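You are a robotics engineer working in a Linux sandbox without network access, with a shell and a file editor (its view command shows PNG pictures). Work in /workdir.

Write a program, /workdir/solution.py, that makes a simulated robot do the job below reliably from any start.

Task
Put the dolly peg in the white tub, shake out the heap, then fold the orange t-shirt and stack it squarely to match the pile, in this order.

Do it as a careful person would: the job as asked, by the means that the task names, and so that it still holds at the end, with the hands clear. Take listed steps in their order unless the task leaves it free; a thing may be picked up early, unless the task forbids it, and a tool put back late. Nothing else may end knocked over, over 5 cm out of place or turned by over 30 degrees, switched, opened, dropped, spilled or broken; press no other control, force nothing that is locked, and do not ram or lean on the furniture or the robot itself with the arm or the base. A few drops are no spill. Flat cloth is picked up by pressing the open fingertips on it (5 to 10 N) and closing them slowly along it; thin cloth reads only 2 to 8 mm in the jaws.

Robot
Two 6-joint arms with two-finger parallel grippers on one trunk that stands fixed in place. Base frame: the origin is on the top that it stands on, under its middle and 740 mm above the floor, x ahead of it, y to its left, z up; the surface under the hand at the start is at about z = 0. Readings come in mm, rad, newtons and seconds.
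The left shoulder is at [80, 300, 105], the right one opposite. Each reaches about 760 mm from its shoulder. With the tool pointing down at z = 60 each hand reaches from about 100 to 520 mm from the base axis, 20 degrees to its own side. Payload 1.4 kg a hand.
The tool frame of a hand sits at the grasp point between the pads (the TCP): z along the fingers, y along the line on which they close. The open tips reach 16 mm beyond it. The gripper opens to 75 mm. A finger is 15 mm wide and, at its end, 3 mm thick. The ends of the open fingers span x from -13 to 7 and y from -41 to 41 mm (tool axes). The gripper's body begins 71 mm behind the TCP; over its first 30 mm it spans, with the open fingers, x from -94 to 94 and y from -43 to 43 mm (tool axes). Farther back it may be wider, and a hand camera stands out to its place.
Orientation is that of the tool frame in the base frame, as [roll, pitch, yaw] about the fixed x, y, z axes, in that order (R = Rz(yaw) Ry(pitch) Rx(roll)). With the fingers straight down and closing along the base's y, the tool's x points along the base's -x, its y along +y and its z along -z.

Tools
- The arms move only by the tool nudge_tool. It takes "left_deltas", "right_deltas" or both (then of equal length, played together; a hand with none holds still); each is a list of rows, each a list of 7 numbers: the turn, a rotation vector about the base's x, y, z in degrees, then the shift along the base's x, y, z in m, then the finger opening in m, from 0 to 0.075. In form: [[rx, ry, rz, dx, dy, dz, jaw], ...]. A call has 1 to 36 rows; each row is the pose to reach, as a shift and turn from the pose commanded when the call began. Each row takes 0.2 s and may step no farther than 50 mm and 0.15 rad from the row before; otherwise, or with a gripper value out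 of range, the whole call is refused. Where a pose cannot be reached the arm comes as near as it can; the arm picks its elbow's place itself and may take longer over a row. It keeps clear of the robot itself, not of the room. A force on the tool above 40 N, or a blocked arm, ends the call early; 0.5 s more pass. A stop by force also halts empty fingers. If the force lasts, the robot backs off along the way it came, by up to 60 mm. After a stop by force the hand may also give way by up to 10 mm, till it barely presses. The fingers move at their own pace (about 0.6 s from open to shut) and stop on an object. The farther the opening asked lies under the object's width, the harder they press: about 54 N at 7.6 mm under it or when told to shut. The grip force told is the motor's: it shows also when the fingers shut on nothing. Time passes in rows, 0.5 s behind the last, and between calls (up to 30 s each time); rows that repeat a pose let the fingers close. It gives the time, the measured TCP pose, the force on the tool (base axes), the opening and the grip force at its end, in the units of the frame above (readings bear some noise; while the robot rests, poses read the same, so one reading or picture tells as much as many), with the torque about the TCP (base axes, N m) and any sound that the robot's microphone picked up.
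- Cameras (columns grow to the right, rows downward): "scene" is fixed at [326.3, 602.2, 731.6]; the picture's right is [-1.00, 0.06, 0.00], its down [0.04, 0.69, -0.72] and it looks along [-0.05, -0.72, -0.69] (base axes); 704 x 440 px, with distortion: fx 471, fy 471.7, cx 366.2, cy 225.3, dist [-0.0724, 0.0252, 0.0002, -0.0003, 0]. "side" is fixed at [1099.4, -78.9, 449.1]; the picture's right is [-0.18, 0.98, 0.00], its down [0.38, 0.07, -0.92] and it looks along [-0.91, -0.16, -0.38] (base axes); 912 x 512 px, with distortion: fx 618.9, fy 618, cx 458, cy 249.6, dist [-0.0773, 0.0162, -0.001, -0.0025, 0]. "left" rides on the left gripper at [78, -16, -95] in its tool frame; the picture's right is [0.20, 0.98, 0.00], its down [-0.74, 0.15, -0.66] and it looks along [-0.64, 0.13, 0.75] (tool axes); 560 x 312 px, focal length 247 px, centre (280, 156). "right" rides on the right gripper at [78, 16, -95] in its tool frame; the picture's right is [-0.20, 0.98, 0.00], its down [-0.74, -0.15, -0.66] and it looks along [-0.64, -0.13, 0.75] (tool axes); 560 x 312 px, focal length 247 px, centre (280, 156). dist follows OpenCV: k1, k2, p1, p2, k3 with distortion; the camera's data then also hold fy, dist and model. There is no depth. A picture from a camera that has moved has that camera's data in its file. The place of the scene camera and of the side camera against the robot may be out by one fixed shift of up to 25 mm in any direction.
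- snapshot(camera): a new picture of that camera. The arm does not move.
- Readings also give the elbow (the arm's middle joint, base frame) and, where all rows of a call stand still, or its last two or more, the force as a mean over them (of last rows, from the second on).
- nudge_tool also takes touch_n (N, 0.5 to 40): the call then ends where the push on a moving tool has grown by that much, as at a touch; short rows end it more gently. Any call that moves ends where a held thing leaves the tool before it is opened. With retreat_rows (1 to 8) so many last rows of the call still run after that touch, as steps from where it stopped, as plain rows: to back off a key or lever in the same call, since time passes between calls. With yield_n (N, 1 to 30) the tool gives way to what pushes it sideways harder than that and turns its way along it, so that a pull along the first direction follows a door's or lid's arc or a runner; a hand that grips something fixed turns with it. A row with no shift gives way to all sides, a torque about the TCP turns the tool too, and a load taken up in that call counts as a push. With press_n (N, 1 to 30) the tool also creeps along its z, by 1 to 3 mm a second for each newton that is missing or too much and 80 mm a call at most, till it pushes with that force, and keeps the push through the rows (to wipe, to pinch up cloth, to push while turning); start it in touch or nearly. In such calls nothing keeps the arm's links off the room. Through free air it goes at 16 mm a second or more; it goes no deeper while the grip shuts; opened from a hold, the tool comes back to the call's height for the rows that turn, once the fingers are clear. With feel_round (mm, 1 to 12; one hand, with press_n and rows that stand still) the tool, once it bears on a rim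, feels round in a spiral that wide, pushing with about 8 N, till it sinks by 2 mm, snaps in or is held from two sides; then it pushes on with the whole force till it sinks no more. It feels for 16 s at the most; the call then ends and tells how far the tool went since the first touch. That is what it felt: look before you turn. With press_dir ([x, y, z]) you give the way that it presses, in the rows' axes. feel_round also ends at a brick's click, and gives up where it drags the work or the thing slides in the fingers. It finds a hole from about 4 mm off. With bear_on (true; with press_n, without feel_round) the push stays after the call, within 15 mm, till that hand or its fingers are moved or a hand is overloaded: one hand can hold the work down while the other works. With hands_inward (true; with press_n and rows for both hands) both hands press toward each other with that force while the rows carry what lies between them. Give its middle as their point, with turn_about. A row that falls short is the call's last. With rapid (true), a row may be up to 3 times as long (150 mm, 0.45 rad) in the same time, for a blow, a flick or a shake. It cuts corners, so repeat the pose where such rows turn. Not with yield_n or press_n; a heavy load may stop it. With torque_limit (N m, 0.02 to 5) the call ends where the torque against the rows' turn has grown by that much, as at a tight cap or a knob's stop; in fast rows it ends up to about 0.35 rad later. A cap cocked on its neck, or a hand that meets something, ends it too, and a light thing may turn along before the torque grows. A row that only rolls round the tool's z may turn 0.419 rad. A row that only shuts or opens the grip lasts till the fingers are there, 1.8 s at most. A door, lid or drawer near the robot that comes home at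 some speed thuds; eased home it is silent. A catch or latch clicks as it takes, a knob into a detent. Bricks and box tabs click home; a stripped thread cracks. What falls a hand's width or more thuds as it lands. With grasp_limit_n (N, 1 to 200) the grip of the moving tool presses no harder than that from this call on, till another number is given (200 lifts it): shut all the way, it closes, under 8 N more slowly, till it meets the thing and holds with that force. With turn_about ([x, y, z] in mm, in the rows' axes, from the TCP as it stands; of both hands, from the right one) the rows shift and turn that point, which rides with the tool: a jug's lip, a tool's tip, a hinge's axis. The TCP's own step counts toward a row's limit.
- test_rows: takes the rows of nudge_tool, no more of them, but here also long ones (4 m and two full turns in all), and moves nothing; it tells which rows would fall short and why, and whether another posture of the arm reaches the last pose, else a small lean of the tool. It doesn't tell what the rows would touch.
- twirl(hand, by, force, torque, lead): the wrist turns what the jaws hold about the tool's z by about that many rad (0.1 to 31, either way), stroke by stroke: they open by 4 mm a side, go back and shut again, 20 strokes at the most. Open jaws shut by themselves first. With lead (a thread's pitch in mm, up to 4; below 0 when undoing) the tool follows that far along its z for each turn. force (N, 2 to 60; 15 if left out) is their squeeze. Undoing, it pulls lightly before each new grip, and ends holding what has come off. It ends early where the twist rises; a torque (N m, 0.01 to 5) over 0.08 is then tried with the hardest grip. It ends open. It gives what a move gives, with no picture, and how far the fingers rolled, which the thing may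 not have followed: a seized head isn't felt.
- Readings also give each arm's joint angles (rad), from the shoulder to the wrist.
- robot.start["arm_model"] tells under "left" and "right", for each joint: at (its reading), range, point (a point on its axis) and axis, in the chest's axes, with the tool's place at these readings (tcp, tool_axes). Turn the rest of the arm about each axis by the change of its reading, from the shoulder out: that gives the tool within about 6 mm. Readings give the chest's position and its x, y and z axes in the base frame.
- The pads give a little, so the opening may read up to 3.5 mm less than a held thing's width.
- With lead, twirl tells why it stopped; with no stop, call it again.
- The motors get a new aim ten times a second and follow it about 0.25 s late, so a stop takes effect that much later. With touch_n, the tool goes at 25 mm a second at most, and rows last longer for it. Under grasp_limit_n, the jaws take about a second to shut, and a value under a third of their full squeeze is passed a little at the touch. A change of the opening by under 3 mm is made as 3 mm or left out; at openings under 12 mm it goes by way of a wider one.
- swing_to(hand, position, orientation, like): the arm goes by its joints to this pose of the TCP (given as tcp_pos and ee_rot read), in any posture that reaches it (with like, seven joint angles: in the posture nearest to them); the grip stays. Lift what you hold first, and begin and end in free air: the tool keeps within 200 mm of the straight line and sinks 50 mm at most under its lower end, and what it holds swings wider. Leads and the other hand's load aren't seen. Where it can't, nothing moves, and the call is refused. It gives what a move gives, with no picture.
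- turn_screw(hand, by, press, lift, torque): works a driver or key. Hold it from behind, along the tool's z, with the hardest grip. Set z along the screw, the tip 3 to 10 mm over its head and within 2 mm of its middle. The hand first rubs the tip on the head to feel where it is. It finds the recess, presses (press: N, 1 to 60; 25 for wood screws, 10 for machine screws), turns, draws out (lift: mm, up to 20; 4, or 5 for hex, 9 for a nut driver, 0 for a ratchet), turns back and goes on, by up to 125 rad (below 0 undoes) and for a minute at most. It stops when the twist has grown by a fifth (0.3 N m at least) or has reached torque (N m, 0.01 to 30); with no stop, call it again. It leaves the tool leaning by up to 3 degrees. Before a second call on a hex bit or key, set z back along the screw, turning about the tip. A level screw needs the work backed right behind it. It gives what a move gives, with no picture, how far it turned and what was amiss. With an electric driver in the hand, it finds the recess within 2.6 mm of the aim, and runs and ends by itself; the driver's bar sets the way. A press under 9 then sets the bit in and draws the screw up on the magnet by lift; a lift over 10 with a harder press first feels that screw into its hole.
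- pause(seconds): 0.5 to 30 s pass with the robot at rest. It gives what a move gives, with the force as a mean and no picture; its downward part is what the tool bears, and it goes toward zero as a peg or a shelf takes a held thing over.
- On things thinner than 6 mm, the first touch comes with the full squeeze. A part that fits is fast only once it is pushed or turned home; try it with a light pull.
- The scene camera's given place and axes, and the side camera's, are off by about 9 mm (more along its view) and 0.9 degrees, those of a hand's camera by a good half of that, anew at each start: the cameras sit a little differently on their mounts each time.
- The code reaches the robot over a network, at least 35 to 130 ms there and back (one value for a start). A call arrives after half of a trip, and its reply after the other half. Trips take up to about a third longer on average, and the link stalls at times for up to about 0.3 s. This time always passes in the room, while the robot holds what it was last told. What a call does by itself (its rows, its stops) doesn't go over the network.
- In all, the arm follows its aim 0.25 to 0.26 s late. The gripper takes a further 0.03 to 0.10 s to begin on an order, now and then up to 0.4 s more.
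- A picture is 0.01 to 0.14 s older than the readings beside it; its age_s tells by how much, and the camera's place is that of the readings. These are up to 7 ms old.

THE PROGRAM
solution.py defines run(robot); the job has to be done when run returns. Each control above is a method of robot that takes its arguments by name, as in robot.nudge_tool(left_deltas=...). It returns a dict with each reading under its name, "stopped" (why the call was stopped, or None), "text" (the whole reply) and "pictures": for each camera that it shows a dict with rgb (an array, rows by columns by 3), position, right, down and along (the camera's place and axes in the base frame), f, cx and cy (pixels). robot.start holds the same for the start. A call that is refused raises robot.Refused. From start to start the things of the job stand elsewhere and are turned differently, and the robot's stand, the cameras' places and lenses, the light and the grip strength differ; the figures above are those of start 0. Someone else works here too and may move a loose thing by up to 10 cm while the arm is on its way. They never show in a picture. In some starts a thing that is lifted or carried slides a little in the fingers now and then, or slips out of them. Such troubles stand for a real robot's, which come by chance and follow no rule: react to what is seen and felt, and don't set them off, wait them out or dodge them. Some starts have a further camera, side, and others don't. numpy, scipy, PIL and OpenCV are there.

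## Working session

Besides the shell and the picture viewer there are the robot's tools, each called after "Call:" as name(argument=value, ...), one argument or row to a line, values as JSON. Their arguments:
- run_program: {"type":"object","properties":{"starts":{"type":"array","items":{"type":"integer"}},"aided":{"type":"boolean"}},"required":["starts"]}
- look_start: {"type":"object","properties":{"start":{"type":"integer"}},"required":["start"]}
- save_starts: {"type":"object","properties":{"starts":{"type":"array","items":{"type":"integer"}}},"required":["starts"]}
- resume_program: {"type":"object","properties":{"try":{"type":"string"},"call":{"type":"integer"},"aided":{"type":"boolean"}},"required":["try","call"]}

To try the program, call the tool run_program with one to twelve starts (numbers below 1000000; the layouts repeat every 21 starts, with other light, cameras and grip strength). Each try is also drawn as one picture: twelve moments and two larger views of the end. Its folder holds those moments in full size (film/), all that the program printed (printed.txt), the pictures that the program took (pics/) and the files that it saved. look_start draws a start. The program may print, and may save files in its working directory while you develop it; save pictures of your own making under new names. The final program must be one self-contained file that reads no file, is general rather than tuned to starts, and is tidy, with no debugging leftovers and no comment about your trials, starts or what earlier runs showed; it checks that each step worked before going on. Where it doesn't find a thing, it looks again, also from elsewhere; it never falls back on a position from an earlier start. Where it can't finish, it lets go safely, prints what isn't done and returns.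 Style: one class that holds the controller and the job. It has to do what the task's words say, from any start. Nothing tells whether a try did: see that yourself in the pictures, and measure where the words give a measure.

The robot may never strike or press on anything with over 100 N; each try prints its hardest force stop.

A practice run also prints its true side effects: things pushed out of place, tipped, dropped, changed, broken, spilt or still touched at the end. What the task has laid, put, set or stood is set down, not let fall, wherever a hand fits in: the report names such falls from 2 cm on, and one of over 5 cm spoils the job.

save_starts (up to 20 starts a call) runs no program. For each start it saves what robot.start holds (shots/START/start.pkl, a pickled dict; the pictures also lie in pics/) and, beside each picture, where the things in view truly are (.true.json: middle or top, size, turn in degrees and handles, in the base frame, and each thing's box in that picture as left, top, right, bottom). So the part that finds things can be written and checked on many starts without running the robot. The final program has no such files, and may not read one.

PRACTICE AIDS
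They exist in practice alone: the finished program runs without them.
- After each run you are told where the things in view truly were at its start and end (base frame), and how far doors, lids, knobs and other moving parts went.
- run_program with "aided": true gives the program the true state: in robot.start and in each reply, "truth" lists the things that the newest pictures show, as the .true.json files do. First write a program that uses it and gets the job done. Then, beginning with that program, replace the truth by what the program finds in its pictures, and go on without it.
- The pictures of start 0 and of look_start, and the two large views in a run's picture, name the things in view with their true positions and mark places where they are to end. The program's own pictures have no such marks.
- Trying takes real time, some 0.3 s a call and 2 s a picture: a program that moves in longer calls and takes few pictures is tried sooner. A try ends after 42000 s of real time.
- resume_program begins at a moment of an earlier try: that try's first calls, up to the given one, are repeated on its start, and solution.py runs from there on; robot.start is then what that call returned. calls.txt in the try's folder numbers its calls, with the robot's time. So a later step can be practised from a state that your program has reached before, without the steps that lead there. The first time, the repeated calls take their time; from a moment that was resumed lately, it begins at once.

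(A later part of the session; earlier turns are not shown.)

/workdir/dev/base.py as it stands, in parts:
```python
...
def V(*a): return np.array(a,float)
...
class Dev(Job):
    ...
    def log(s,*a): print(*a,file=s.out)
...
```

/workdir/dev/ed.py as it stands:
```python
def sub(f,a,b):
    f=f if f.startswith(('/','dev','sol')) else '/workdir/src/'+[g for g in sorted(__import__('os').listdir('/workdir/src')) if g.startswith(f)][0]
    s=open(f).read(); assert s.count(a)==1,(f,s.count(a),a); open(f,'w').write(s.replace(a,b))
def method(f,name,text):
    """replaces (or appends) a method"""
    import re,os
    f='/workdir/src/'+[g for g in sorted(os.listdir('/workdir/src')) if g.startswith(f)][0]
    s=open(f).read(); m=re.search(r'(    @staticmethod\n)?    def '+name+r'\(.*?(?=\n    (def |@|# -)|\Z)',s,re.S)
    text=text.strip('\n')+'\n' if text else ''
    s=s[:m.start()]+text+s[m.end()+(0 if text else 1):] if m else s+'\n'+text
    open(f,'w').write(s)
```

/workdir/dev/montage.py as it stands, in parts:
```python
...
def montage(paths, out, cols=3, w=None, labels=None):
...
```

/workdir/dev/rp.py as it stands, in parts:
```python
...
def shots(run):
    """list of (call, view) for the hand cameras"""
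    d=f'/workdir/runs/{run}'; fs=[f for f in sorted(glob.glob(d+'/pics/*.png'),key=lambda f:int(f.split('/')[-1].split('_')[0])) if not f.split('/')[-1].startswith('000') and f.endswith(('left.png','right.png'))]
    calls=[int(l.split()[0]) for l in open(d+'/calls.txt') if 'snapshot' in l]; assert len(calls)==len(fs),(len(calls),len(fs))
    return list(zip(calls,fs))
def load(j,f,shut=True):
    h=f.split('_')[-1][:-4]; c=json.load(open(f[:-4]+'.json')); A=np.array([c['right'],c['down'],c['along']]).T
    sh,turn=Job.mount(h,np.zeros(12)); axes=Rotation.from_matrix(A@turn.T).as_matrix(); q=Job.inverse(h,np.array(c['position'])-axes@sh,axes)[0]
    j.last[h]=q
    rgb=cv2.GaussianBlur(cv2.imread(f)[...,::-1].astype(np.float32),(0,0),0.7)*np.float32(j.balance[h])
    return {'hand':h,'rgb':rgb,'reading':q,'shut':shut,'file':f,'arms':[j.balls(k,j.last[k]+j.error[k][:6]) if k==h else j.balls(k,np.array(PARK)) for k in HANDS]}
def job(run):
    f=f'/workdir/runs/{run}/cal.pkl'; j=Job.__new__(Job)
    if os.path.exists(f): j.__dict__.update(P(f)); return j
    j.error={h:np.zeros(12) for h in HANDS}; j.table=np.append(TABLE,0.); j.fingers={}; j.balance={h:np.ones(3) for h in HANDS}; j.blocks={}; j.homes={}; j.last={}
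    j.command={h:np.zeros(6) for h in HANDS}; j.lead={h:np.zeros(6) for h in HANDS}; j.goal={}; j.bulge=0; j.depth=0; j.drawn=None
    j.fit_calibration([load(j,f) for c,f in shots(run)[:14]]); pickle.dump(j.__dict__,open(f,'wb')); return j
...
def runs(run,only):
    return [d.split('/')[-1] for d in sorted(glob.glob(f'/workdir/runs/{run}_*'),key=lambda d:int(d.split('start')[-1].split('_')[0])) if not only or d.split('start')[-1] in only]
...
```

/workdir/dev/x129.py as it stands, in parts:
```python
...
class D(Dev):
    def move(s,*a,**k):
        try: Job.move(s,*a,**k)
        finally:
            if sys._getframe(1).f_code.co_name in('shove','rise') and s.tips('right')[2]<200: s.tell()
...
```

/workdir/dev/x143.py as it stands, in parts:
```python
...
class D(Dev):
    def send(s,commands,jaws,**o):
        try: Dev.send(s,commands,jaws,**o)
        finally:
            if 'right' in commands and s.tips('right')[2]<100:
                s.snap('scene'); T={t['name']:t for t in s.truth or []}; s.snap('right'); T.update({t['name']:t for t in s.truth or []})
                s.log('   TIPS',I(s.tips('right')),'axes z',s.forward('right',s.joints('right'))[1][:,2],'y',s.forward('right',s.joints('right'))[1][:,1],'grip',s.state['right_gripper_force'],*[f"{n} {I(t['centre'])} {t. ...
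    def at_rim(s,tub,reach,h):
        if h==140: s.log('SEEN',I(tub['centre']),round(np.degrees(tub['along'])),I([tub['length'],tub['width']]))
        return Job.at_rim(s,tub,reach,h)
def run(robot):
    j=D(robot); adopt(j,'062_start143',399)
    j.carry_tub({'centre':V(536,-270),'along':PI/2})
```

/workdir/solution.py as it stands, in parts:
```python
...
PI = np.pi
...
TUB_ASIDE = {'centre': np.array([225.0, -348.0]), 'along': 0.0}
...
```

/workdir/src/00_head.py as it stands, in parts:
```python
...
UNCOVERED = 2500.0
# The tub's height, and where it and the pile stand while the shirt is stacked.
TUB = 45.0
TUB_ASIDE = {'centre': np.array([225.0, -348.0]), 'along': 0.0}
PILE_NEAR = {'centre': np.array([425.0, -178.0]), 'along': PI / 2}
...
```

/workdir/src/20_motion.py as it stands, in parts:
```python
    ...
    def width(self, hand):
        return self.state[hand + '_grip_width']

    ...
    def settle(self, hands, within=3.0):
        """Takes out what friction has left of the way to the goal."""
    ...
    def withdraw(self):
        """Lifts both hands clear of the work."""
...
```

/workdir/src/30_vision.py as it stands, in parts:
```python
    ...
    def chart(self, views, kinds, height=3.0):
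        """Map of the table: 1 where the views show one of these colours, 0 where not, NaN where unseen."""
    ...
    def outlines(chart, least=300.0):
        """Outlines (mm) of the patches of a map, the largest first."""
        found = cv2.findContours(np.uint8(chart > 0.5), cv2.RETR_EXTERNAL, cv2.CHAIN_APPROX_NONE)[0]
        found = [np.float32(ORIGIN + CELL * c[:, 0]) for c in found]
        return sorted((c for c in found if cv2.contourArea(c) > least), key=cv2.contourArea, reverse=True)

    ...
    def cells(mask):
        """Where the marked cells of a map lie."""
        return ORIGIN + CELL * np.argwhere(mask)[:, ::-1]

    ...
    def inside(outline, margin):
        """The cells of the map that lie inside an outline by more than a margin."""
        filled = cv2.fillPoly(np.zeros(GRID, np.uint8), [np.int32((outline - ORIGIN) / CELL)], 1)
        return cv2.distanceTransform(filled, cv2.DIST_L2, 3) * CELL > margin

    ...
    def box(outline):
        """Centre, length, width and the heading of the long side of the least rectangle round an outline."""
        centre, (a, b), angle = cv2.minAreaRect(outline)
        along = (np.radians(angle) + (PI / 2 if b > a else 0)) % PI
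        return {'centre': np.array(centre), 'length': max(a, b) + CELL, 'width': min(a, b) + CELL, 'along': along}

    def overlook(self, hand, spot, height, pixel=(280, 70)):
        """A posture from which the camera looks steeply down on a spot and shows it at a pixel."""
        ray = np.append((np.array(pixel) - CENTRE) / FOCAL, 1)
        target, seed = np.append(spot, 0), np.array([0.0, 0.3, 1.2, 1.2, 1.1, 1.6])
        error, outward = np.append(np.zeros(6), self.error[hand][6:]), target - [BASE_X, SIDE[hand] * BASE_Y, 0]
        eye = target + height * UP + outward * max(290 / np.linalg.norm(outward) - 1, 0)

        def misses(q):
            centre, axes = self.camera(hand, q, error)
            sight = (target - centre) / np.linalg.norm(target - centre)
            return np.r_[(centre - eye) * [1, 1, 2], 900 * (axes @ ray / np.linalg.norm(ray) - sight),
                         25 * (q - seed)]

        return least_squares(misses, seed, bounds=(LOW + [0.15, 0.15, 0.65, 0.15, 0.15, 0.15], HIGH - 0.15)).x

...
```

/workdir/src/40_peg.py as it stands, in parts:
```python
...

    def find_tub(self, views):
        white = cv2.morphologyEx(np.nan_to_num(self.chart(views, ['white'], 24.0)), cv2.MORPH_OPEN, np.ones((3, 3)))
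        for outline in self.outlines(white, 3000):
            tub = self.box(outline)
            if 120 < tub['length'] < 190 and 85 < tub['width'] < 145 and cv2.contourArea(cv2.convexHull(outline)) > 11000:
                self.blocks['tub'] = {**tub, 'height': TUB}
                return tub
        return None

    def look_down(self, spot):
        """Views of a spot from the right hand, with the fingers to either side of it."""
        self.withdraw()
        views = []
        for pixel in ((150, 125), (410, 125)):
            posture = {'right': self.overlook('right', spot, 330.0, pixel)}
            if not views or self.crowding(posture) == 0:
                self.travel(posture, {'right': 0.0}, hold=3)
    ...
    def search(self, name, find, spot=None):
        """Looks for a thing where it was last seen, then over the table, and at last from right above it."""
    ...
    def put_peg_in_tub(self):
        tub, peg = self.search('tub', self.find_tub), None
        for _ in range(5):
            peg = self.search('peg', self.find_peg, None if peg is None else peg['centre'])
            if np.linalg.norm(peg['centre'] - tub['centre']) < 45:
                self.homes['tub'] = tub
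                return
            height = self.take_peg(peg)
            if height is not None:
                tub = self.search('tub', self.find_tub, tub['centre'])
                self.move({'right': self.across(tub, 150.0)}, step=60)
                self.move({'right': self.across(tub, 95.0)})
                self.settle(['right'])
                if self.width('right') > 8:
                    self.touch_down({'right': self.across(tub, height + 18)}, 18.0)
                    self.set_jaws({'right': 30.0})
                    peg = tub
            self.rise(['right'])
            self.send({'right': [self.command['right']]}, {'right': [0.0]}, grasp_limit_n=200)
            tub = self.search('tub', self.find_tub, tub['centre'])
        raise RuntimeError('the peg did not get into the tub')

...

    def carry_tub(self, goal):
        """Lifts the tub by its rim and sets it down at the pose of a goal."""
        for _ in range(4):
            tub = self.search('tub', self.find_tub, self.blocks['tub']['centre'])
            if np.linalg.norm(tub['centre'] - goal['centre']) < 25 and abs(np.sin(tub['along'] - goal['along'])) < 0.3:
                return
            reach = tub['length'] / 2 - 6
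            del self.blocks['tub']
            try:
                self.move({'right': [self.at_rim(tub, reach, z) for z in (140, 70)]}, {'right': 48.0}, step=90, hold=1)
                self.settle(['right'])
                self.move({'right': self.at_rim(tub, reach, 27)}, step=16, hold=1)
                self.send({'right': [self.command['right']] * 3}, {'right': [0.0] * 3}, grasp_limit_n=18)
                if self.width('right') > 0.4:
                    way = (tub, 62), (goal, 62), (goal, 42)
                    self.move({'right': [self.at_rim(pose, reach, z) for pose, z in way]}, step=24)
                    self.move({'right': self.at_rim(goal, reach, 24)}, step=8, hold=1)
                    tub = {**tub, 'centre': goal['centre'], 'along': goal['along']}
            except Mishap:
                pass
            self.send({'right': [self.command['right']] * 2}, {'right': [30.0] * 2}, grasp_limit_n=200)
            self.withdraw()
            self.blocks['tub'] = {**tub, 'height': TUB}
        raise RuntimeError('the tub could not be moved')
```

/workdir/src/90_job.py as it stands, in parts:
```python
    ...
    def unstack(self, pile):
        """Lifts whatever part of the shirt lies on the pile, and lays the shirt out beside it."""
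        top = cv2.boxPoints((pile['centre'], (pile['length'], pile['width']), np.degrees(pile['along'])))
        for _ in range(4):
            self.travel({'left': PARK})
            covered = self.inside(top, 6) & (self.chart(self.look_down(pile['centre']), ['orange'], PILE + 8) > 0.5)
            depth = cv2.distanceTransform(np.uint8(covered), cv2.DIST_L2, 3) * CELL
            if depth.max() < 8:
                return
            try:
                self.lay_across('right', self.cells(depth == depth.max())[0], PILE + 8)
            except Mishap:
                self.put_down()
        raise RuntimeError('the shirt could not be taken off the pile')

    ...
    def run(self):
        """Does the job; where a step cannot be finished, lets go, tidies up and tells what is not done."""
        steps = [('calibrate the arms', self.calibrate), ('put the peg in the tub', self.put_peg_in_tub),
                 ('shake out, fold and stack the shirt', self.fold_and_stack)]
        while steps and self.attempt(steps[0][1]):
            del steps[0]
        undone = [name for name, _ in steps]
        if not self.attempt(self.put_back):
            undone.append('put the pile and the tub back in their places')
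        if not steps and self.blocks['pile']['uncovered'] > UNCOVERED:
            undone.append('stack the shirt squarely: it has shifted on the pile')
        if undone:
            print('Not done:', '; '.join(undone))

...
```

View /workdir/view/a.png

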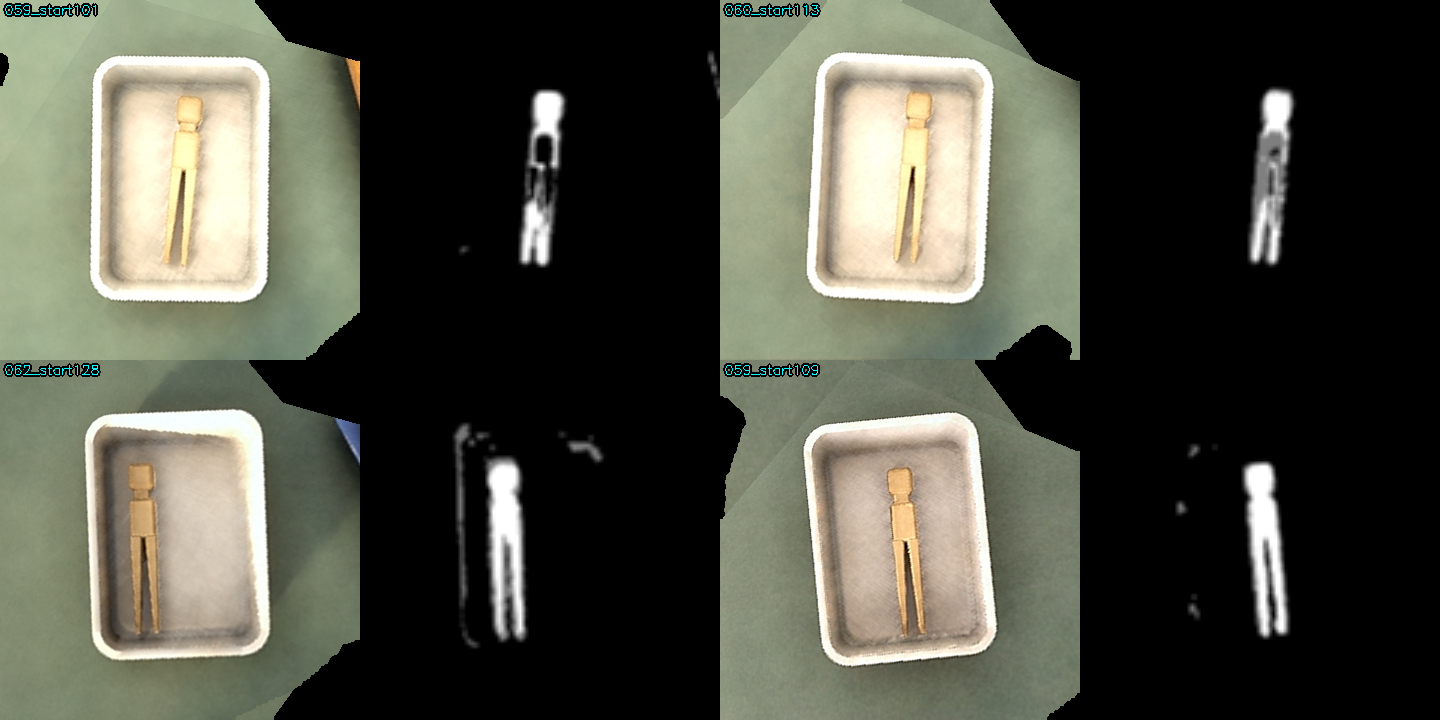

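```bash
cd /workdir; cat > dev/fill.py <<'E'
"""fill.py RUN..: wood seen on the tub's floor in every look at the tub"""
import sys; sys.path.insert(0,'/workdir/dev')
from rp import *
from multiprocessing import Pool
def one(r):
    j=job(r); S=shots(r); out=[]; last=0
    for i in range(14,len(S)-1):
        (c0,f0),(c1,f1)=S[i],S[i+1]
        if not(f0.endswith('right.png') and f1.endswith('right.png') and c1-c0==2) or c0==last: continue
        nxt=S[i+2][0] if i+2<len(S) else c1+1
        if not (c1<72 or 6<=nxt-c1<=12 or i+2==len(S)): continue
        last=c1; vs=[load(j,f0),load(j,f1)]; t=j.find_tub(vs)
        if not t: continue
        rim=cv2.boxPoints((t['centre'],(t['length'],t['width']),np.degrees(t['along'])))
        w=cv2.morphologyEx(np.uint8(j.inside(rim,8)&(j.chart(vs,['wood'],13.0)>0.5)),cv2.MORPH_OPEN,np.ones((3,3)))
        c=j.cells(w); b=j.box(np.float32(c)) if len(c)>3 else {'length':0,'width':0}
        out.append(f"{c1}:{len(c)}/{b['length']:.0f}x{b['width']:.0f}")
    return r[1:3]+r[9:]+' '+' '.join(out)
if __name__=='__main__':
    for l in Pool(2).map(one,[r for run in sys.argv[1:] for r in runs(run,[])]): print(l)
E
python3 dev/fill.py 059 060 062
```

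```text
59100 26:0/0x0 30:0/0x0 34:0/0x0 38:0/0x0 51:0/0x0 62:482/113x21 66:483/114x22 70:490/113x23 249:480/115x21 400:483/116x20 412:490/114x22
59101 26:0/0x0 30:0/0x0 34:0/0x0 47:0/0x0 58:347/114x20 62:226/112x18 66:176/110x20 70:193/112x20 521:209/112x18 682:235/115x20 694:261/115x20
59102 26:0/0x0 30:0/0x0 34:0/0x0 38:0/0x0 51:0/0x0 62:465/112x21 66:457/113x21 70:427/112x22 249:446/108x21 407:474/114x20 419:432/112x20
59103 26:0/0x0 30:0/0x0 34:0/0x0 38:0/0x0 51:0/0x0 62:351/112x20 66:375/110x20 70:370/110x21 196:353/112x20 348:283/114x20 360:319/112x19
59104 26:0/0x0 30:0/0x0 34:0/0x0 47:0/0x0 58:484/113x21 62:494/114x21 66:495/112x22 187:477/111x21 351:493/113x22 362:481/113x21
59105 26:0/0x0 30:0/0x0 34:0/0x0 38:0/0x0 52:0/0x0 63:561/116x22 67:575/118x23 71:534/116x24 194:564/118x23 603:577/121x24 614:573/118x23
59106 26:0/0x0 30:0/0x0 34:0/0x0 47:0/0x0 58:464/112x20 62:463/112x20 66:482/112x20 262:457/112x20 420:467/113x21 431:442/112x21
59107 26:0/0x0 30:0/0x0 34:0/0x0 47:0/0x0 58:512/114x20 62:508/114x20 66:508/112x22 185:497/112x20 609:503/112x22 621:512/114x22
59108 26:0/0x0 30:0/0x0 34:0/0x0 38:0/0x0 51:0/0x0 62:484/112x20 66:496/112x20 70:484/112x22 197:493/112x20 822:514/116x22 833:495/112x20
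59109 26:0/0x0 30:0/0x0 34:0/0x0 38:0/0x0 51:0/0x0 62:459/112x21 66:460/112x21 70:462/113x23 247:458/113x21 425:262/116x22 437:449/112x21
59110 26:0/0x0 30:0/0x0 34:0/0x0 38:0/0x0 51:0/0x0 62:498/112x20 66:488/112x20 70:508/112x22 196:497/112x20 374:541/115x22 386:498/114x22
59111 26:0/0x0 30:0/0x0 34:0/0x0 38:0/0x0 52:0/0x0 63:536/114x22 67:527/114x22 71:530/114x24 197:534/114x22 348:558/120x23 360:529/116x23
60112 26:0/0x0 30:0/0x0 34:0/0x0 47:0/0x0 58:519/114x20 62:522/114x20 66:493/112x20 192:511/112x20 347:507/114x22 359:515/114x21
60113 26:0/0x0 30:0/0x0 34:0/0x0 42:0/0x0 55:0/0x0 66:423/111x20 70:301/112x20 196:268/113x20 378:384/112x21 390:254/114x21
60114 26:0/0x0 30:0/0x0 34:0/0x0 38:0/0x0 51:0/0x0 62:476/114x21 66:471/113x21 70:482/112x23 247:470/113x21 409:477/111x22 421:470/114x21
60115 26:0/0x0 30:0/0x0 34:0/0x0 38:0/0x0 52:0/0x0 63:490/114x22 67:496/114x22 71:506/114x23 224:480/112x22 381:505/115x22 395:477/111x22 407:484/115x22
60116 26:0/0x0 30:0/0x0 34:0/0x0 51:0/0x0 62:491/113x21 66:486/113x21 70:480/113x22 299:490/113x21 918:505/116x21 930:522/115x22
60117 26:0/0x0 30:0/0x0 34:0/0x0 38:0/0x0 51:0/0x0 62:515/115x22 66:519/115x22 70:499/115x23 252:520/115x22 939:519/116x23 951:526/117x29 963:505/113x22
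60118 26:0/0x0 30:0/0x0 34:0/0x0 38:0/0x0 52:0/0x0 63:443/113x20 67:444/112x21 71:466/110x22 192:441/111x20 356:454/114x20 368:449/110x20
60119 26:0/0x0 30:0/0x0 34:0/0x0 38:0/0x0 52:0/0x0 63:523/115x22 67:517/114x22 71:546/113x24 198:527/115x22 365:607/118x28 377:517/113x22
60120 26:0/0x0 30:0/0x0 34:0/0x0 38:0/0x0 51:0/0x0 61:495/113x22 65:484/111x21 69:483/112x23 243:487/111x21 953:491/113x22 965:461/107x21
60125 26:0/0x0 30:0/0x0 34:0/0x0 38:0/0x0 51:0/0x0 61:480/110x21 65:479/110x21 69:479/109x21 268:490/112x21 444:473/108x20 456:499/112x20
60126 26:0/0x0 30:0/0x0 34:0/0x0 38:0/0x0 51:0/0x0 62:564/116x22 66:566/118x22 70:583/118x24 195:583/120x22 384:638/126x48 395:571/120x23
60129 26:0/0x0 30:0/0x0 34:0/0x0 38:0/0x0 51:0/0x0 62:450/112x20 66:444/110x22 70:481/112x20 218:455/112x20 429:460/114x20 441:442/112x20
62127 26:0/0x0 30:0/0x0 34:0/0x0 48:0/0x0 59:471/108x20 63:470/110x20 67:433/110x20 308:466/114x18 490:508/116x20 502:486/110x20
62128 26:0/0x0 30:0/0x0 34:0/0x0 47:0/0x0 58:519/114x52 62:482/114x24 66:517/112x54 185:492/116x22 794:589/120x38 806:478/116x22
62130 26:0/0x0 30:0/0x0 34:0/0x0 38:0/0x0 51:0/0x0 62:440/112x20 66:442/111x20 70:429/112x22 246:422/111x20 403:420/108x20 415:418/110x20
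62131 26:0/0x0 30:0/0x0 34:0/0x0 38:0/0x0 51:0/0x0 62:494/114x21 66:506/112x22 70:508/114x22 202:505/112x22 359:578/118x26 370:503/115x22
62132 26:0/0x0 30:0/0x0 34:0/0x0 38:0/0x0 51:0/0x0 62:457/112x21 66:475/112x22 70:483/112x23 197:462/112x21 815:469/113x21 827:482/112x20
62142 26:0/0x0 30:0/0x0 34:0/0x0 38:0/0x0 52:0/0x0 56:0/0x0 74:0/0x0 270:471/115x21 426:490/117x22 438:468/112x22
62143 26:0/0x0 30:0/0x0 34:0/0x0 48:0/0x0 59:474/110x20 63:464/112x20 67:468/112x20 239:464/110x20 399:438/108x21 433:372/104x18 467:309/68x25 479:275/58x25
62144 26:0/0x0 30:0/0x0 34:0/0x0 38:0/0x0 51:0/0x0 62:477/114x21 66:476/113x21 70:472/113x22 267:472/113x21 423:484/115x21 435:480/113x21
62145 26:0/0x0 30:0/0x0 34:0/0x0 38:0/0x0 51:0/0x0 62:387/108x19 66:380/109x19 70:390/109x21 196:400/109x19 352:313/106x18 364:376/104x20
62146 26:0/0x0 30:0/0x0 34:0/0x0 47:0/0x0 58:556/116x23 62:551/116x22 66:543/114x23 191:556/116x22 351:568/117x23 373:554/116x20
62147 26:0/0x0 30:0/0x0 34:0/0x0 38:0/0x0 51:0/0x0 61:516/114x20 65:515/114x20 69:500/112x22 194:513/114x20 363:553/118x22 375:499/112x20
62150 26:0/0x0 30:0/0x0 34:0/0x0 38:0/0x0 51:0/0x0 62:441/112x20 66:436/112x20 70:489/114x22 195:428/114x20 377:473/114x20 389:426/112x18
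```

```bash
cd /workdir; python3 - <<'E'
import sys; sys.path.insert(0,'dev')
from ed import *
method('40','find_tub','''
    def find_tub(self, views):
        white = cv2.morphologyEx(np.nan_to_num(self.chart(views, ['white'], 24.0)), cv2.MORPH_OPEN, np.ones((3, 3)))
        for outline in self.outlines(white, 3000):
            tub = self.box(outline)
            if 120 < tub['length'] < 190 and 85 < tub['width'] < 145 and cv2.contourArea(cv2.convexHull(outline)) > 11000:
                self.blocks['tub'] = {**tub, 'height': TUB, 'filled': self.shows_peg(views, tub)}
                return self.blocks['tub']
        return None

    def shows_peg(self, views, tub):
        """Whether the peg lies in the tub with its whole length; in bright light only its ends may have their colour."""
        wood = np.uint8(self.inside(self.border(tub), 8) & (self.chart(views, ['wood'], 13.0) > 0.5))
        cells = self.cells(cv2.morphologyEx(wood, cv2.MORPH_OPEN, np.ones((3, 3))))
        return len(cells) > 100 and self.box(np.float32(cells))['length'] > 90
''')
sub('30','''    def overlook(self''','''    @staticmethod
    def border(box):
        return cv2.boxPoints((box['centre'], (box['length'], box['width']), np.degrees(box['along'])))

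    def overlook(self''')
sub('90','''        top = cv2.boxPoints((pile['centre'], (pile['length'], pile['width']), np.degrees(pile['along'])))
''','''        top = self.inside(self.border(pile), 6)
''')
sub('90','covered = self.inside(top, 6) & (','covered = top & (')
sub('40','''            if np.linalg.norm(peg['centre'] - tub['centre']) < 45:
                self.homes['tub'] = tub
                return
''','''            if np.linalg.norm(peg['centre'] - tub['centre']) < 45:
                break
''')
sub('40','''            tub = self.search('tub', self.find_tub, tub['centre'])
        raise RuntimeError('the peg did not get into the tub')
''','''            tub = self.search('tub', self.find_tub, tub['centre'])
            if tub['filled']:
                break
        else:
            raise RuntimeError('the peg did not get into the tub')
        self.homes['tub'] = tub
''')
method('40','carry_tub','''
    def carry_tub(self, goal):
        """Lifts the tub by its rim and sets it down at the pose of a goal; grips higher where the peg gets into the jaws."""
        grip = RIM_GRIP
        for _ in range(6):
            tub = self.search('tub', self.find_tub, self.blocks['tub']['centre'])
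            if np.linalg.norm(tub['centre'] - goal['centre']) < 25 and abs(np.sin(tub['along'] - goal['along'])) < 0.3:
                return
            reach = tub['length'] / 2 - 4
            del self.blocks['tub']
            try:
                self.move({'right': [self.at_rim(tub, reach, z) for z in (140, 70)]}, {'right': 48.0}, step=90, hold=1)
                self.settle(['right'])
                self.move({'right': self.at_rim(tub, reach, grip)}, step=16, hold=1)
                self.send({'right': [self.command['right']] * 3}, {'right': [0.0] * 3}, grasp_limit_n=24)
                if self.width('right') > 7:
                    grip += 3
                elif self.width('right') > 0.4:
                    way = (tub, 35), (goal, 35), (goal, 15)
                    self.move({'right': [self.at_rim(pose, reach, grip + z) for pose, z in way]}, step=24)
                    self.move({'right': self.at_rim(goal, reach, grip - 3)}, step=8, hold=1)
                    tub = {**tub, 'centre': goal['centre'], 'along': goal['along']}
                else:
                    grip -= 4
            except Mishap:
                pass
            finally:
                self.blocks['tub'] = tub
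            self.send({'right': [self.command['right']] * 2}, {'right': [36.0] * 2}, grasp_limit_n=200)
            self.withdraw()
        raise RuntimeError('the tub could not be moved')
''')
sub('00','''# The tub's height, and where it and the pile stand while the shirt is stacked.
TUB = 45.0
''','''# The tub's height, that of the fingertips at its rim, and where it and the pile stand while the shirt is stacked.
TUB, RIM_GRIP = 45.0, 31.0
''')
sub('90','''        if not steps and self.blocks['pile']['uncovered'] > UNCOVERED:
''','''        if 'tub' in self.homes and not self.blocks['tub']['filled']:
            undone.append('put the peg in the tub: it is no longer seen to lie in it')
        if not steps and self.blocks['pile']['uncovered'] > UNCOVERED:
''')
E
grep -n "def rise" -A6 src/20*; grep -n "def shifted" -A14 src/20*
```

```text
124:    def rise(self, hands, height=170.0):
125-        """Lifts hands straight up to a height."""
126-        low = {h: (height - self.aim(h)[0][2]) * UP for h in hands if self.aim(h)[0][2] < height - 5}
127-        if low:
128-            self.move(self.shifted(low), step=60)
129-
130-    def withdraw(self):
94:    def shifted(self, shifts, postures=None):
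95-        """Postures (the last goals, unless others are given) with the tools moved by shifts."""
96-        postures, points, axes, moved = postures or self.goal, {}, {}, {}
97-        for hand, shift in shifts.items():
98-            point, axes[hand] = self.forward(hand, postures[hand])
99-            points[hand] = point + shift
100-            moved[hand], margin = self.inverse(hand, points[hand], axes[hand])
101-            if margin < 0.05:
102-                del moved[hand]
103-        if len(moved) == len(shifts) and (self.crowding(moved) < 8 or max(s[2] for s in shifts.values()) < 0):
104-            return moved
105-        return self.postures(points, axes, near=postures)
106-
107-    def touch_down(self, postures, depth):
108-        """Goes to postures and from there gently down by a depth."""
```

```bash
cd /workdir; python3 - <<'E'
import sys; sys.path.insert(0,'dev')
from ed import *
sub('40','                    grip -= 4\n','                    grip = RIM_GRIP - 4\n')
sub('dev/x143.py',"""    j.carry_tub({'centre':V(536,-270),'along':PI/2})
""","""    home={'centre':V(536,-270),'along':PI/2}
    for k,goal in enumerate((home,TUB_ASIDE,home,TUB_ASIDE,home)):
        if k==3: base.RIM_GRIP=26.0
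        j.log('CARRY',k,base.RIM_GRIP); j.carry_tub(goal); j.log('DONE',j.blocks['tub'])
""")
E
cp dev/x143.py solution.py
```

```text
(no output)
```

Call:
resume_program(
  try="062_start143",
  call=399,
  aided=true,
)

```text
start 143: the program ran to its end; ended at 732 s after 187 calls; force stops 0; side effects: none; picture: runs/064_start143/film.png
truly, at the start (base frame, mm): dolly peg middle [458.0, -271.0, 9.0], turned 7.0 degrees; dolly tub top [545.0, -275.0, 4.0], turned 1.0 degrees; orange t-shirt middle [236.0, -197.0, 32.0], its own corners (two of the hem, then the upper outer ends) [[240.0, -276.0, 1.0], [231.0, -204.0, 1.0], [334.0, -148.0, 1.0], [159.0, -252.0, 1.0]], the middle of its top edge [258.0, -113.0, 5.0], 21% lying open; white tub middle [545.0, -275.0, 23.0], turned 1.0 degrees; folded blue t-shirt middle [748.0, -221.0, 31.0], turned 20.0 degrees; folded white t-shirt middle [753.0, -218.0, 10.0], turned 17.0 degrees
truly, at the end (base frame, mm): dolly peg middle [544.0, -269.0, 13.0], turned -6.0 degrees; dolly tub top [544.0, -261.0, 4.0], turned 0.0 degrees; orange t-shirt middle [750.0, -227.0, 54.0], its own corners (two of the hem, then the upper outer ends) [[709.0, -117.0, 43.0], [753.0, -131.0, 43.0], [727.0, -251.0, 48.0], [781.0, -170.0, 52.0]], the middle of its top edge [721.0, -126.0, 57.0], 28% lying open; white tub middle [544.0, -261.0, 23.0], turned 0.0 degrees; folded blue t-shirt middle [747.0, -214.0, 31.0], turned 11.0 degrees; folded white t-shirt middle [749.0, -211.0, 10.0], turned 8.0 degrees
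```

```bash
cd /workdir; cp backup/solution_062.py solution.py; grep -v -e '^\[[0-9]*\] swing' -e 'travel<' -e 'rise' runs/064_start143/log.txt | sed -e 's/axes z.*grip/grip/' -e 's/send<//' | cut -c1-150 | awk '/TIPS/{print p, $0; next} /^\[/{p=$0; next} {print}'; python3 - <<'E'
import sys; sys.path.insert(0,'/workdir/dev')
from rp import *
r='062_start142'; S=[(c,f) for c,f in shots(r) if 36<=c<=100]
montage([cv2.resize(cv2.imread(f),None,fx=0.58,fy=0.58,interpolation=cv2.INTER_AREA) for c,f in S],'/workdir/view/a.png',5,None,[str(c) for c,f in S])
E
```

```text
CARRY 0 31.0
SEEN (225,-346) 0 (160,110)
[5] carry_tub t=586/5  |r (298,-342,84) e(-3,-1,-1) F(1,0,1) w=48.2    TIPS (298,-347,69) grip 0.0 dolly peg (252,-349,13) -93 white tub (241,-350,23) -91
[8] settle t=586/6  |r (303,-344,84) e(2,-2,-1) F(-3,0,-1) w=48.2    TIPS (304,-349,69) grip 0.0 dolly peg (252,-349,13) -93 white tub (241,-350,23) -91
[11] carry_tub t=588/9  |r (302,-343,45) e(1,-2,-2) F(0,-1,2) w=48.2    TIPS (302,-348,29) grip 0.1 dolly peg (252,-349,13) -93 white tub (241,-350,23) -91
[14] carry_tub t=592/14  |r (302,-343,43) e(1,-2,-3) F(0,-1,4) w=2.9    TIPS (302,-348,28) grip 23.2 dolly peg (253,-349,13) -93 white tub (242,-350,23) -91
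[17] carry_tub t=596/22  |r (526,-191,62) e(-5,3,1) F(1,0,0) w=2.9    TIPS (531,-190,47) grip 22.3 dolly peg (543,-251,29) -2 white tub (544,-261,38) 0
[20] carry_tub t=598/26  |r (530,-189,44) e(-1,5,1) F(4,1,3) w=2.9    TIPS (534,-189,29) grip 23.2 dolly peg (545,-250,13) -3 white tub (546,-261,23) 0
[23] carry_tub t=599/28  |r (532,-188,44) e(1,6,1) F(3,0,2) w=35.6    TIPS (537,-188,29) grip 0.2 dolly peg (545,-250,13) -3 white tub (546,-261,23) 0
DONE {'centre': array([ 537.98, -254.76]), 'length': 158.84860229492188, 'width': 116.69705963134766, 'along': np.float64(1.550799049643655), 'height'
CARRY 1 31.0
SEEN (536,-256) 90 (158,114)
[35] carry_tub t=612/41  |r (531,-179,96) e(-1,2,10) F(2,1,2) w=47.9    TIPS (535,-179,80) grip 0.1 dolly peg (545,-250,13) -3 white tub (546,-261,23) 0
[38] settle t=613/42  |r (533,-181,85) e(2,0,0) F(1,1,1) w=47.9    TIPS (538,-181,70) grip 0.0 dolly peg (545,-250,13) -3 white tub (546,-261,23) 0
[41] carry_tub t=614/45  |r (526,-184,42) e(-6,-3,-4) F(6,3,3) w=47.9    TIPS (530,-184,27) grip 0.1 dolly peg (545,-250,13) -3 white tub (546,-261,23) 0
[44] carry_tub t=618/51  |r (531,-188,43) e(0,-7,-3) F(5,0,0) w=2.9    TIPS (536,-188,28) grip 22.6 dolly peg (544,-248,14) -5 white tub (545,-258,24) -1
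[47] carry_tub t=622/59  |r (299,-341,57) e(-1,2,-4) F(0,1,0) w=2.9    TIPS (299,-346,42) grip 23.0 dolly peg (254,-346,27) -94 white tub (244,-348,36) -90
[50] carry_tub t=624/62  |r (303,-344,42) e(3,0,-1) F(1,1,4) w=2.9    TIPS (303,-348,27) grip 23.1 dolly peg (254,-347,13) -95 white tub (243,-348,23) -91
[53] carry_tub t=625/65  |r (312,-343,43) e(12,0,-1) F(2,2,4) w=35.6    TIPS (313,-348,28) grip 0.1 dolly peg (253,-347,13) -95 white tub (243,-348,23) -91
DONE {'centre': array([ 226., -345.]), 'length': 157.99996948242188, 'width': 111.99998474121094, 'along': np.float64(0.0), 'height': 45.0, 'filled': 
CARRY 2 31.0
SEEN (226,-345) 0 (158,112)
[61] carry_tub t=632/73  |r (298,-340,80) e(-3,1,-5) F(0,0,2) w=48.2    TIPS (297,-344,65) grip 0.1 dolly peg (253,-347,13) -95 white tub (243,-348,23) -91
[64] settle t=633/74  |r (298,-341,82) e(-3,0,-4) F(0,-1,-2) w=48.2    TIPS (298,-345,66) grip 0.1 dolly peg (253,-347,13) -95 white tub (243,-348,23) -91
[67] carry_tub t=634/76  |r (301,-341,44) e(0,-1,-2) F(-1,-1,0) w=48.2    TIPS (301,-346,29) grip 0.0 dolly peg (253,-347,13) -95 white tub (243,-348,23) -91
[70] carry_tub t=638/81  |r (302,-341,43) e(1,-1,-4) F(1,0,3) w=2.9    TIPS (302,-346,27) grip 23.1 dolly peg (252,-347,13) -95 white tub (242,-348,23) -91
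     > stopped in row 6 (right hand): the held thing left the tool; the commanded pose is now the measured one
[73] carry_tub t=641/86 stopped in row 6 (right hand): the held thing left the tool; the commanded pose is now the measured one |r (360,-317,97) e(0,0    TIPS (362,-321,82) grip 14.0 dolly peg (281,-346,13) -91 white tub (274,-348,23) -86
[76] carry_tub t=642/88  |r (360,-317,97) e(0,-1,0) F(0,0,-1) w=36.0    TIPS (361,-321,82) grip 0.0 dolly peg (281,-346,13) -91 white tub (274,-348,23) -86
SEEN (259,-346) 4 (159,115)
[83] carry_tub t=648/94  |r (336,-334,82) e(2,2,-4) F(1,0,2) w=48.2    TIPS (336,-338,66) grip 0.1 dolly peg (281,-346,13) -91 white tub (274,-348,23) -86
[86] settle t=649/96  |r (338,-337,81) e(4,-1,-4) F(5,0,1) w=48.2    TIPS (338,-342,66) grip 0.1 dolly peg (281,-346,13) -91 white tub (274,-348,23) -86
[89] carry_tub t=650/98  |r (336,-338,45) e(3,-2,-1) F(0,0,1) w=48.2    TIPS (337,-342,30) grip 0.0 dolly peg (281,-346,13) -91 white tub (274,-348,23) -86
[92] carry_tub t=654/103  |r (337,-338,44) e(3,-2,-2) F(0,0,4) w=2.9    TIPS (337,-343,29) grip 22.5 dolly peg (284,-346,13) -91 white tub (277,-348,23) -86
     > stopped in row 6 (right hand): the held thing left the tool; the commanded pose is now the measured one
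[95] carry_tub t=657/109 stopped in row 6 (right hand): the held thing left the tool; the commanded pose is now the measured one |r (411,-296,97) e(0,    TIPS (413,-300,82) grip 12.1 dolly peg (331,-338,13) -81 white tub (326,-340,23) -77
[98] carry_tub t=658/110  |r (411,-296,97) e(0,0,0) F(0,-1,0) w=36.0    TIPS (413,-300,82) grip 0.1 dolly peg (331,-338,13) -81 white tub (326,-340,23) -77
SEEN (315,-340) 13 (159,116)
[109] carry_tub t=668/120  |r (389,-317,88) e(1,2,2) F(1,0,1) w=47.9    TIPS (390,-322,72) grip 0.1 dolly peg (331,-338,13) -81 white tub (326,-340,23) -77
[112] carry_tub t=670/122  |r (391,-317,49) e(3,2,3) F(0,0,2) w=47.9    TIPS (393,-321,34) grip 0.0 dolly peg (331,-338,13) -81 white tub (326,-340,23) -77
[115] carry_tub t=673/127  |r (390,-318,46) e(2,1,-1) F(-1,-1,2) w=2.9    TIPS (391,-322,30) grip 23.8 dolly peg (338,-336,13) -82 white tub (333,-339,23) -77
[118] carry_tub t=677/132  |r (527,-191,66) e(-5,4,4) F(0,0,-1) w=2.9    TIPS (531,-191,50) grip 23.1 dolly peg (541,-256,31) -5 white tub (542,-262,41) 0
[121] carry_tub t=678/136  |r (528,-191,47) e(-3,3,4) F(4,1,4) w=2.9    TIPS (533,-191,32) grip 22.6 dolly peg (540,-257,13) -5 white tub (542,-262,23) 0
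[124] carry_tub t=680/138  |r (532,-190,46) e(1,4,3) F(4,1,1) w=35.6    TIPS (537,-190,31) grip 0.1 dolly peg (540,-257,13) -5 white tub (542,-262,23) 0
DONE {'centre': array([ 533., -257.]), 'length': 155.99996948242188, 'width': 115.99998474121094, 'along': np.float64(1.5707963267948966), 'height': 4
CARRY 3 26.0
SEEN (532,-256) 90 (158,114)
[136] carry_tub t=692/150  |r (524,-182,79) e(-3,-1,-7) F(7,2,2) w=47.9    TIPS (528,-182,63) grip 0.1 dolly peg (540,-257,13) -5 white tub (542,-262,23) 0
[139] settle t=693/152  |r (529,-183,80) e(1,-2,-6) F(2,0,-2) w=47.9    TIPS (533,-183,64) grip 0.0 dolly peg (540,-257,13) -5 white tub (542,-262,23) 0
[142] carry_tub t=695/154  |r (524,-183,42) e(-4,-2,1) F(6,2,4) w=47.9    TIPS (528,-183,27) grip 0.1 dolly peg (540,-257,13) -5 white tub (542,-262,23) 0
[145] carry_tub t=699/159  |r (529,-185,42) e(2,-4,1) F(6,2,4) w=2.9    TIPS (534,-185,27) grip 22.4 dolly peg (541,-252,14) -6 white tub (543,-257,24) 0
[148] carry_tub t=703/166  |r (297,-342,55) e(-3,2,-2) F(1,0,0) w=2.9    TIPS (297,-346,39) grip 22.4 dolly peg (246,-343,24) -96 white tub (241,-345,34) -90
[151] carry_tub t=705/169  |r (302,-344,42) e(2,-1,4) F(1,2,7) w=2.9    TIPS (302,-349,27) grip 22.8 dolly peg (247,-344,13) -97 white tub (242,-346,23) -91
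[154] carry_tub t=706/171  |r (306,-345,39) e(6,-1,1) F(1,1,3) w=35.6    TIPS (306,-349,24) grip 0.0 dolly peg (238,-345,13) -96 white tub (242,-345,23) -91
DONE {'centre': array([ 225., -343.]), 'length': 160.0, 'width': 116.0, 'along': np.float64(0.0), 'height': 45.0, 'filled': True}
CARRY 4 26.0
SEEN (225,-343) 0 (160,116)
[162] carry_tub t=712/177  |r (298,-338,81) e(-3,0,-4) F(0,0,1) w=47.5    TIPS (298,-342,66) grip 0.0 dolly peg (236,-345,13) -96 white tub (242,-345,23) -91
[165] settle t=713/178  |r (300,-339,84) e(-1,-1,-1) F(0,1,-2) w=47.5    TIPS (299,-344,69) grip 0.1 dolly peg (236,-345,13) -96 white tub (242,-345,23) -91
[168] carry_tub t=715/180  |r (299,-340,41) e(-2,-2,0) F(-1,0,6) w=47.5    TIPS (299,-345,26) grip 0.6 dolly peg (236,-345,13) -96 white tub (242,-345,23) -91
[171] carry_tub t=719/185  |r (303,-340,39) e(2,-1,-3) F(0,-2,4) w=2.9    TIPS (303,-344,24) grip 22.2 dolly peg (237,-345,13) -96 white tub (243,-345,23) -91
[174] carry_tub t=723/191  |r (527,-190,59) e(-4,4,3) F(0,0,0) w=2.9    TIPS (532,-190,44) grip 22.8 dolly peg (545,-267,32) -5 white tub (545,-261,42) 0
[177] carry_tub t=725/194  |r (528,-189,40) e(-3,5,2) F(2,1,2) w=2.9    TIPS (533,-189,25) grip 22.5 dolly peg (544,-268,13) -6 white tub (544,-261,23) 0
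[180] carry_tub t=726/196  |r (529,-189,40) e(-2,5,1) F(-2,-1,1) w=35.6    TIPS (534,-188,24) grip 0.0 dolly peg (544,-269,13) -6 white tub (544,-261,23) 0
DONE {'centre': array([ 535., -256.]), 'length': 158.0, 'width': 116.0, 'along': np.float64(1.5707963267948966), 'height': 45.0, 'filled': True}
```

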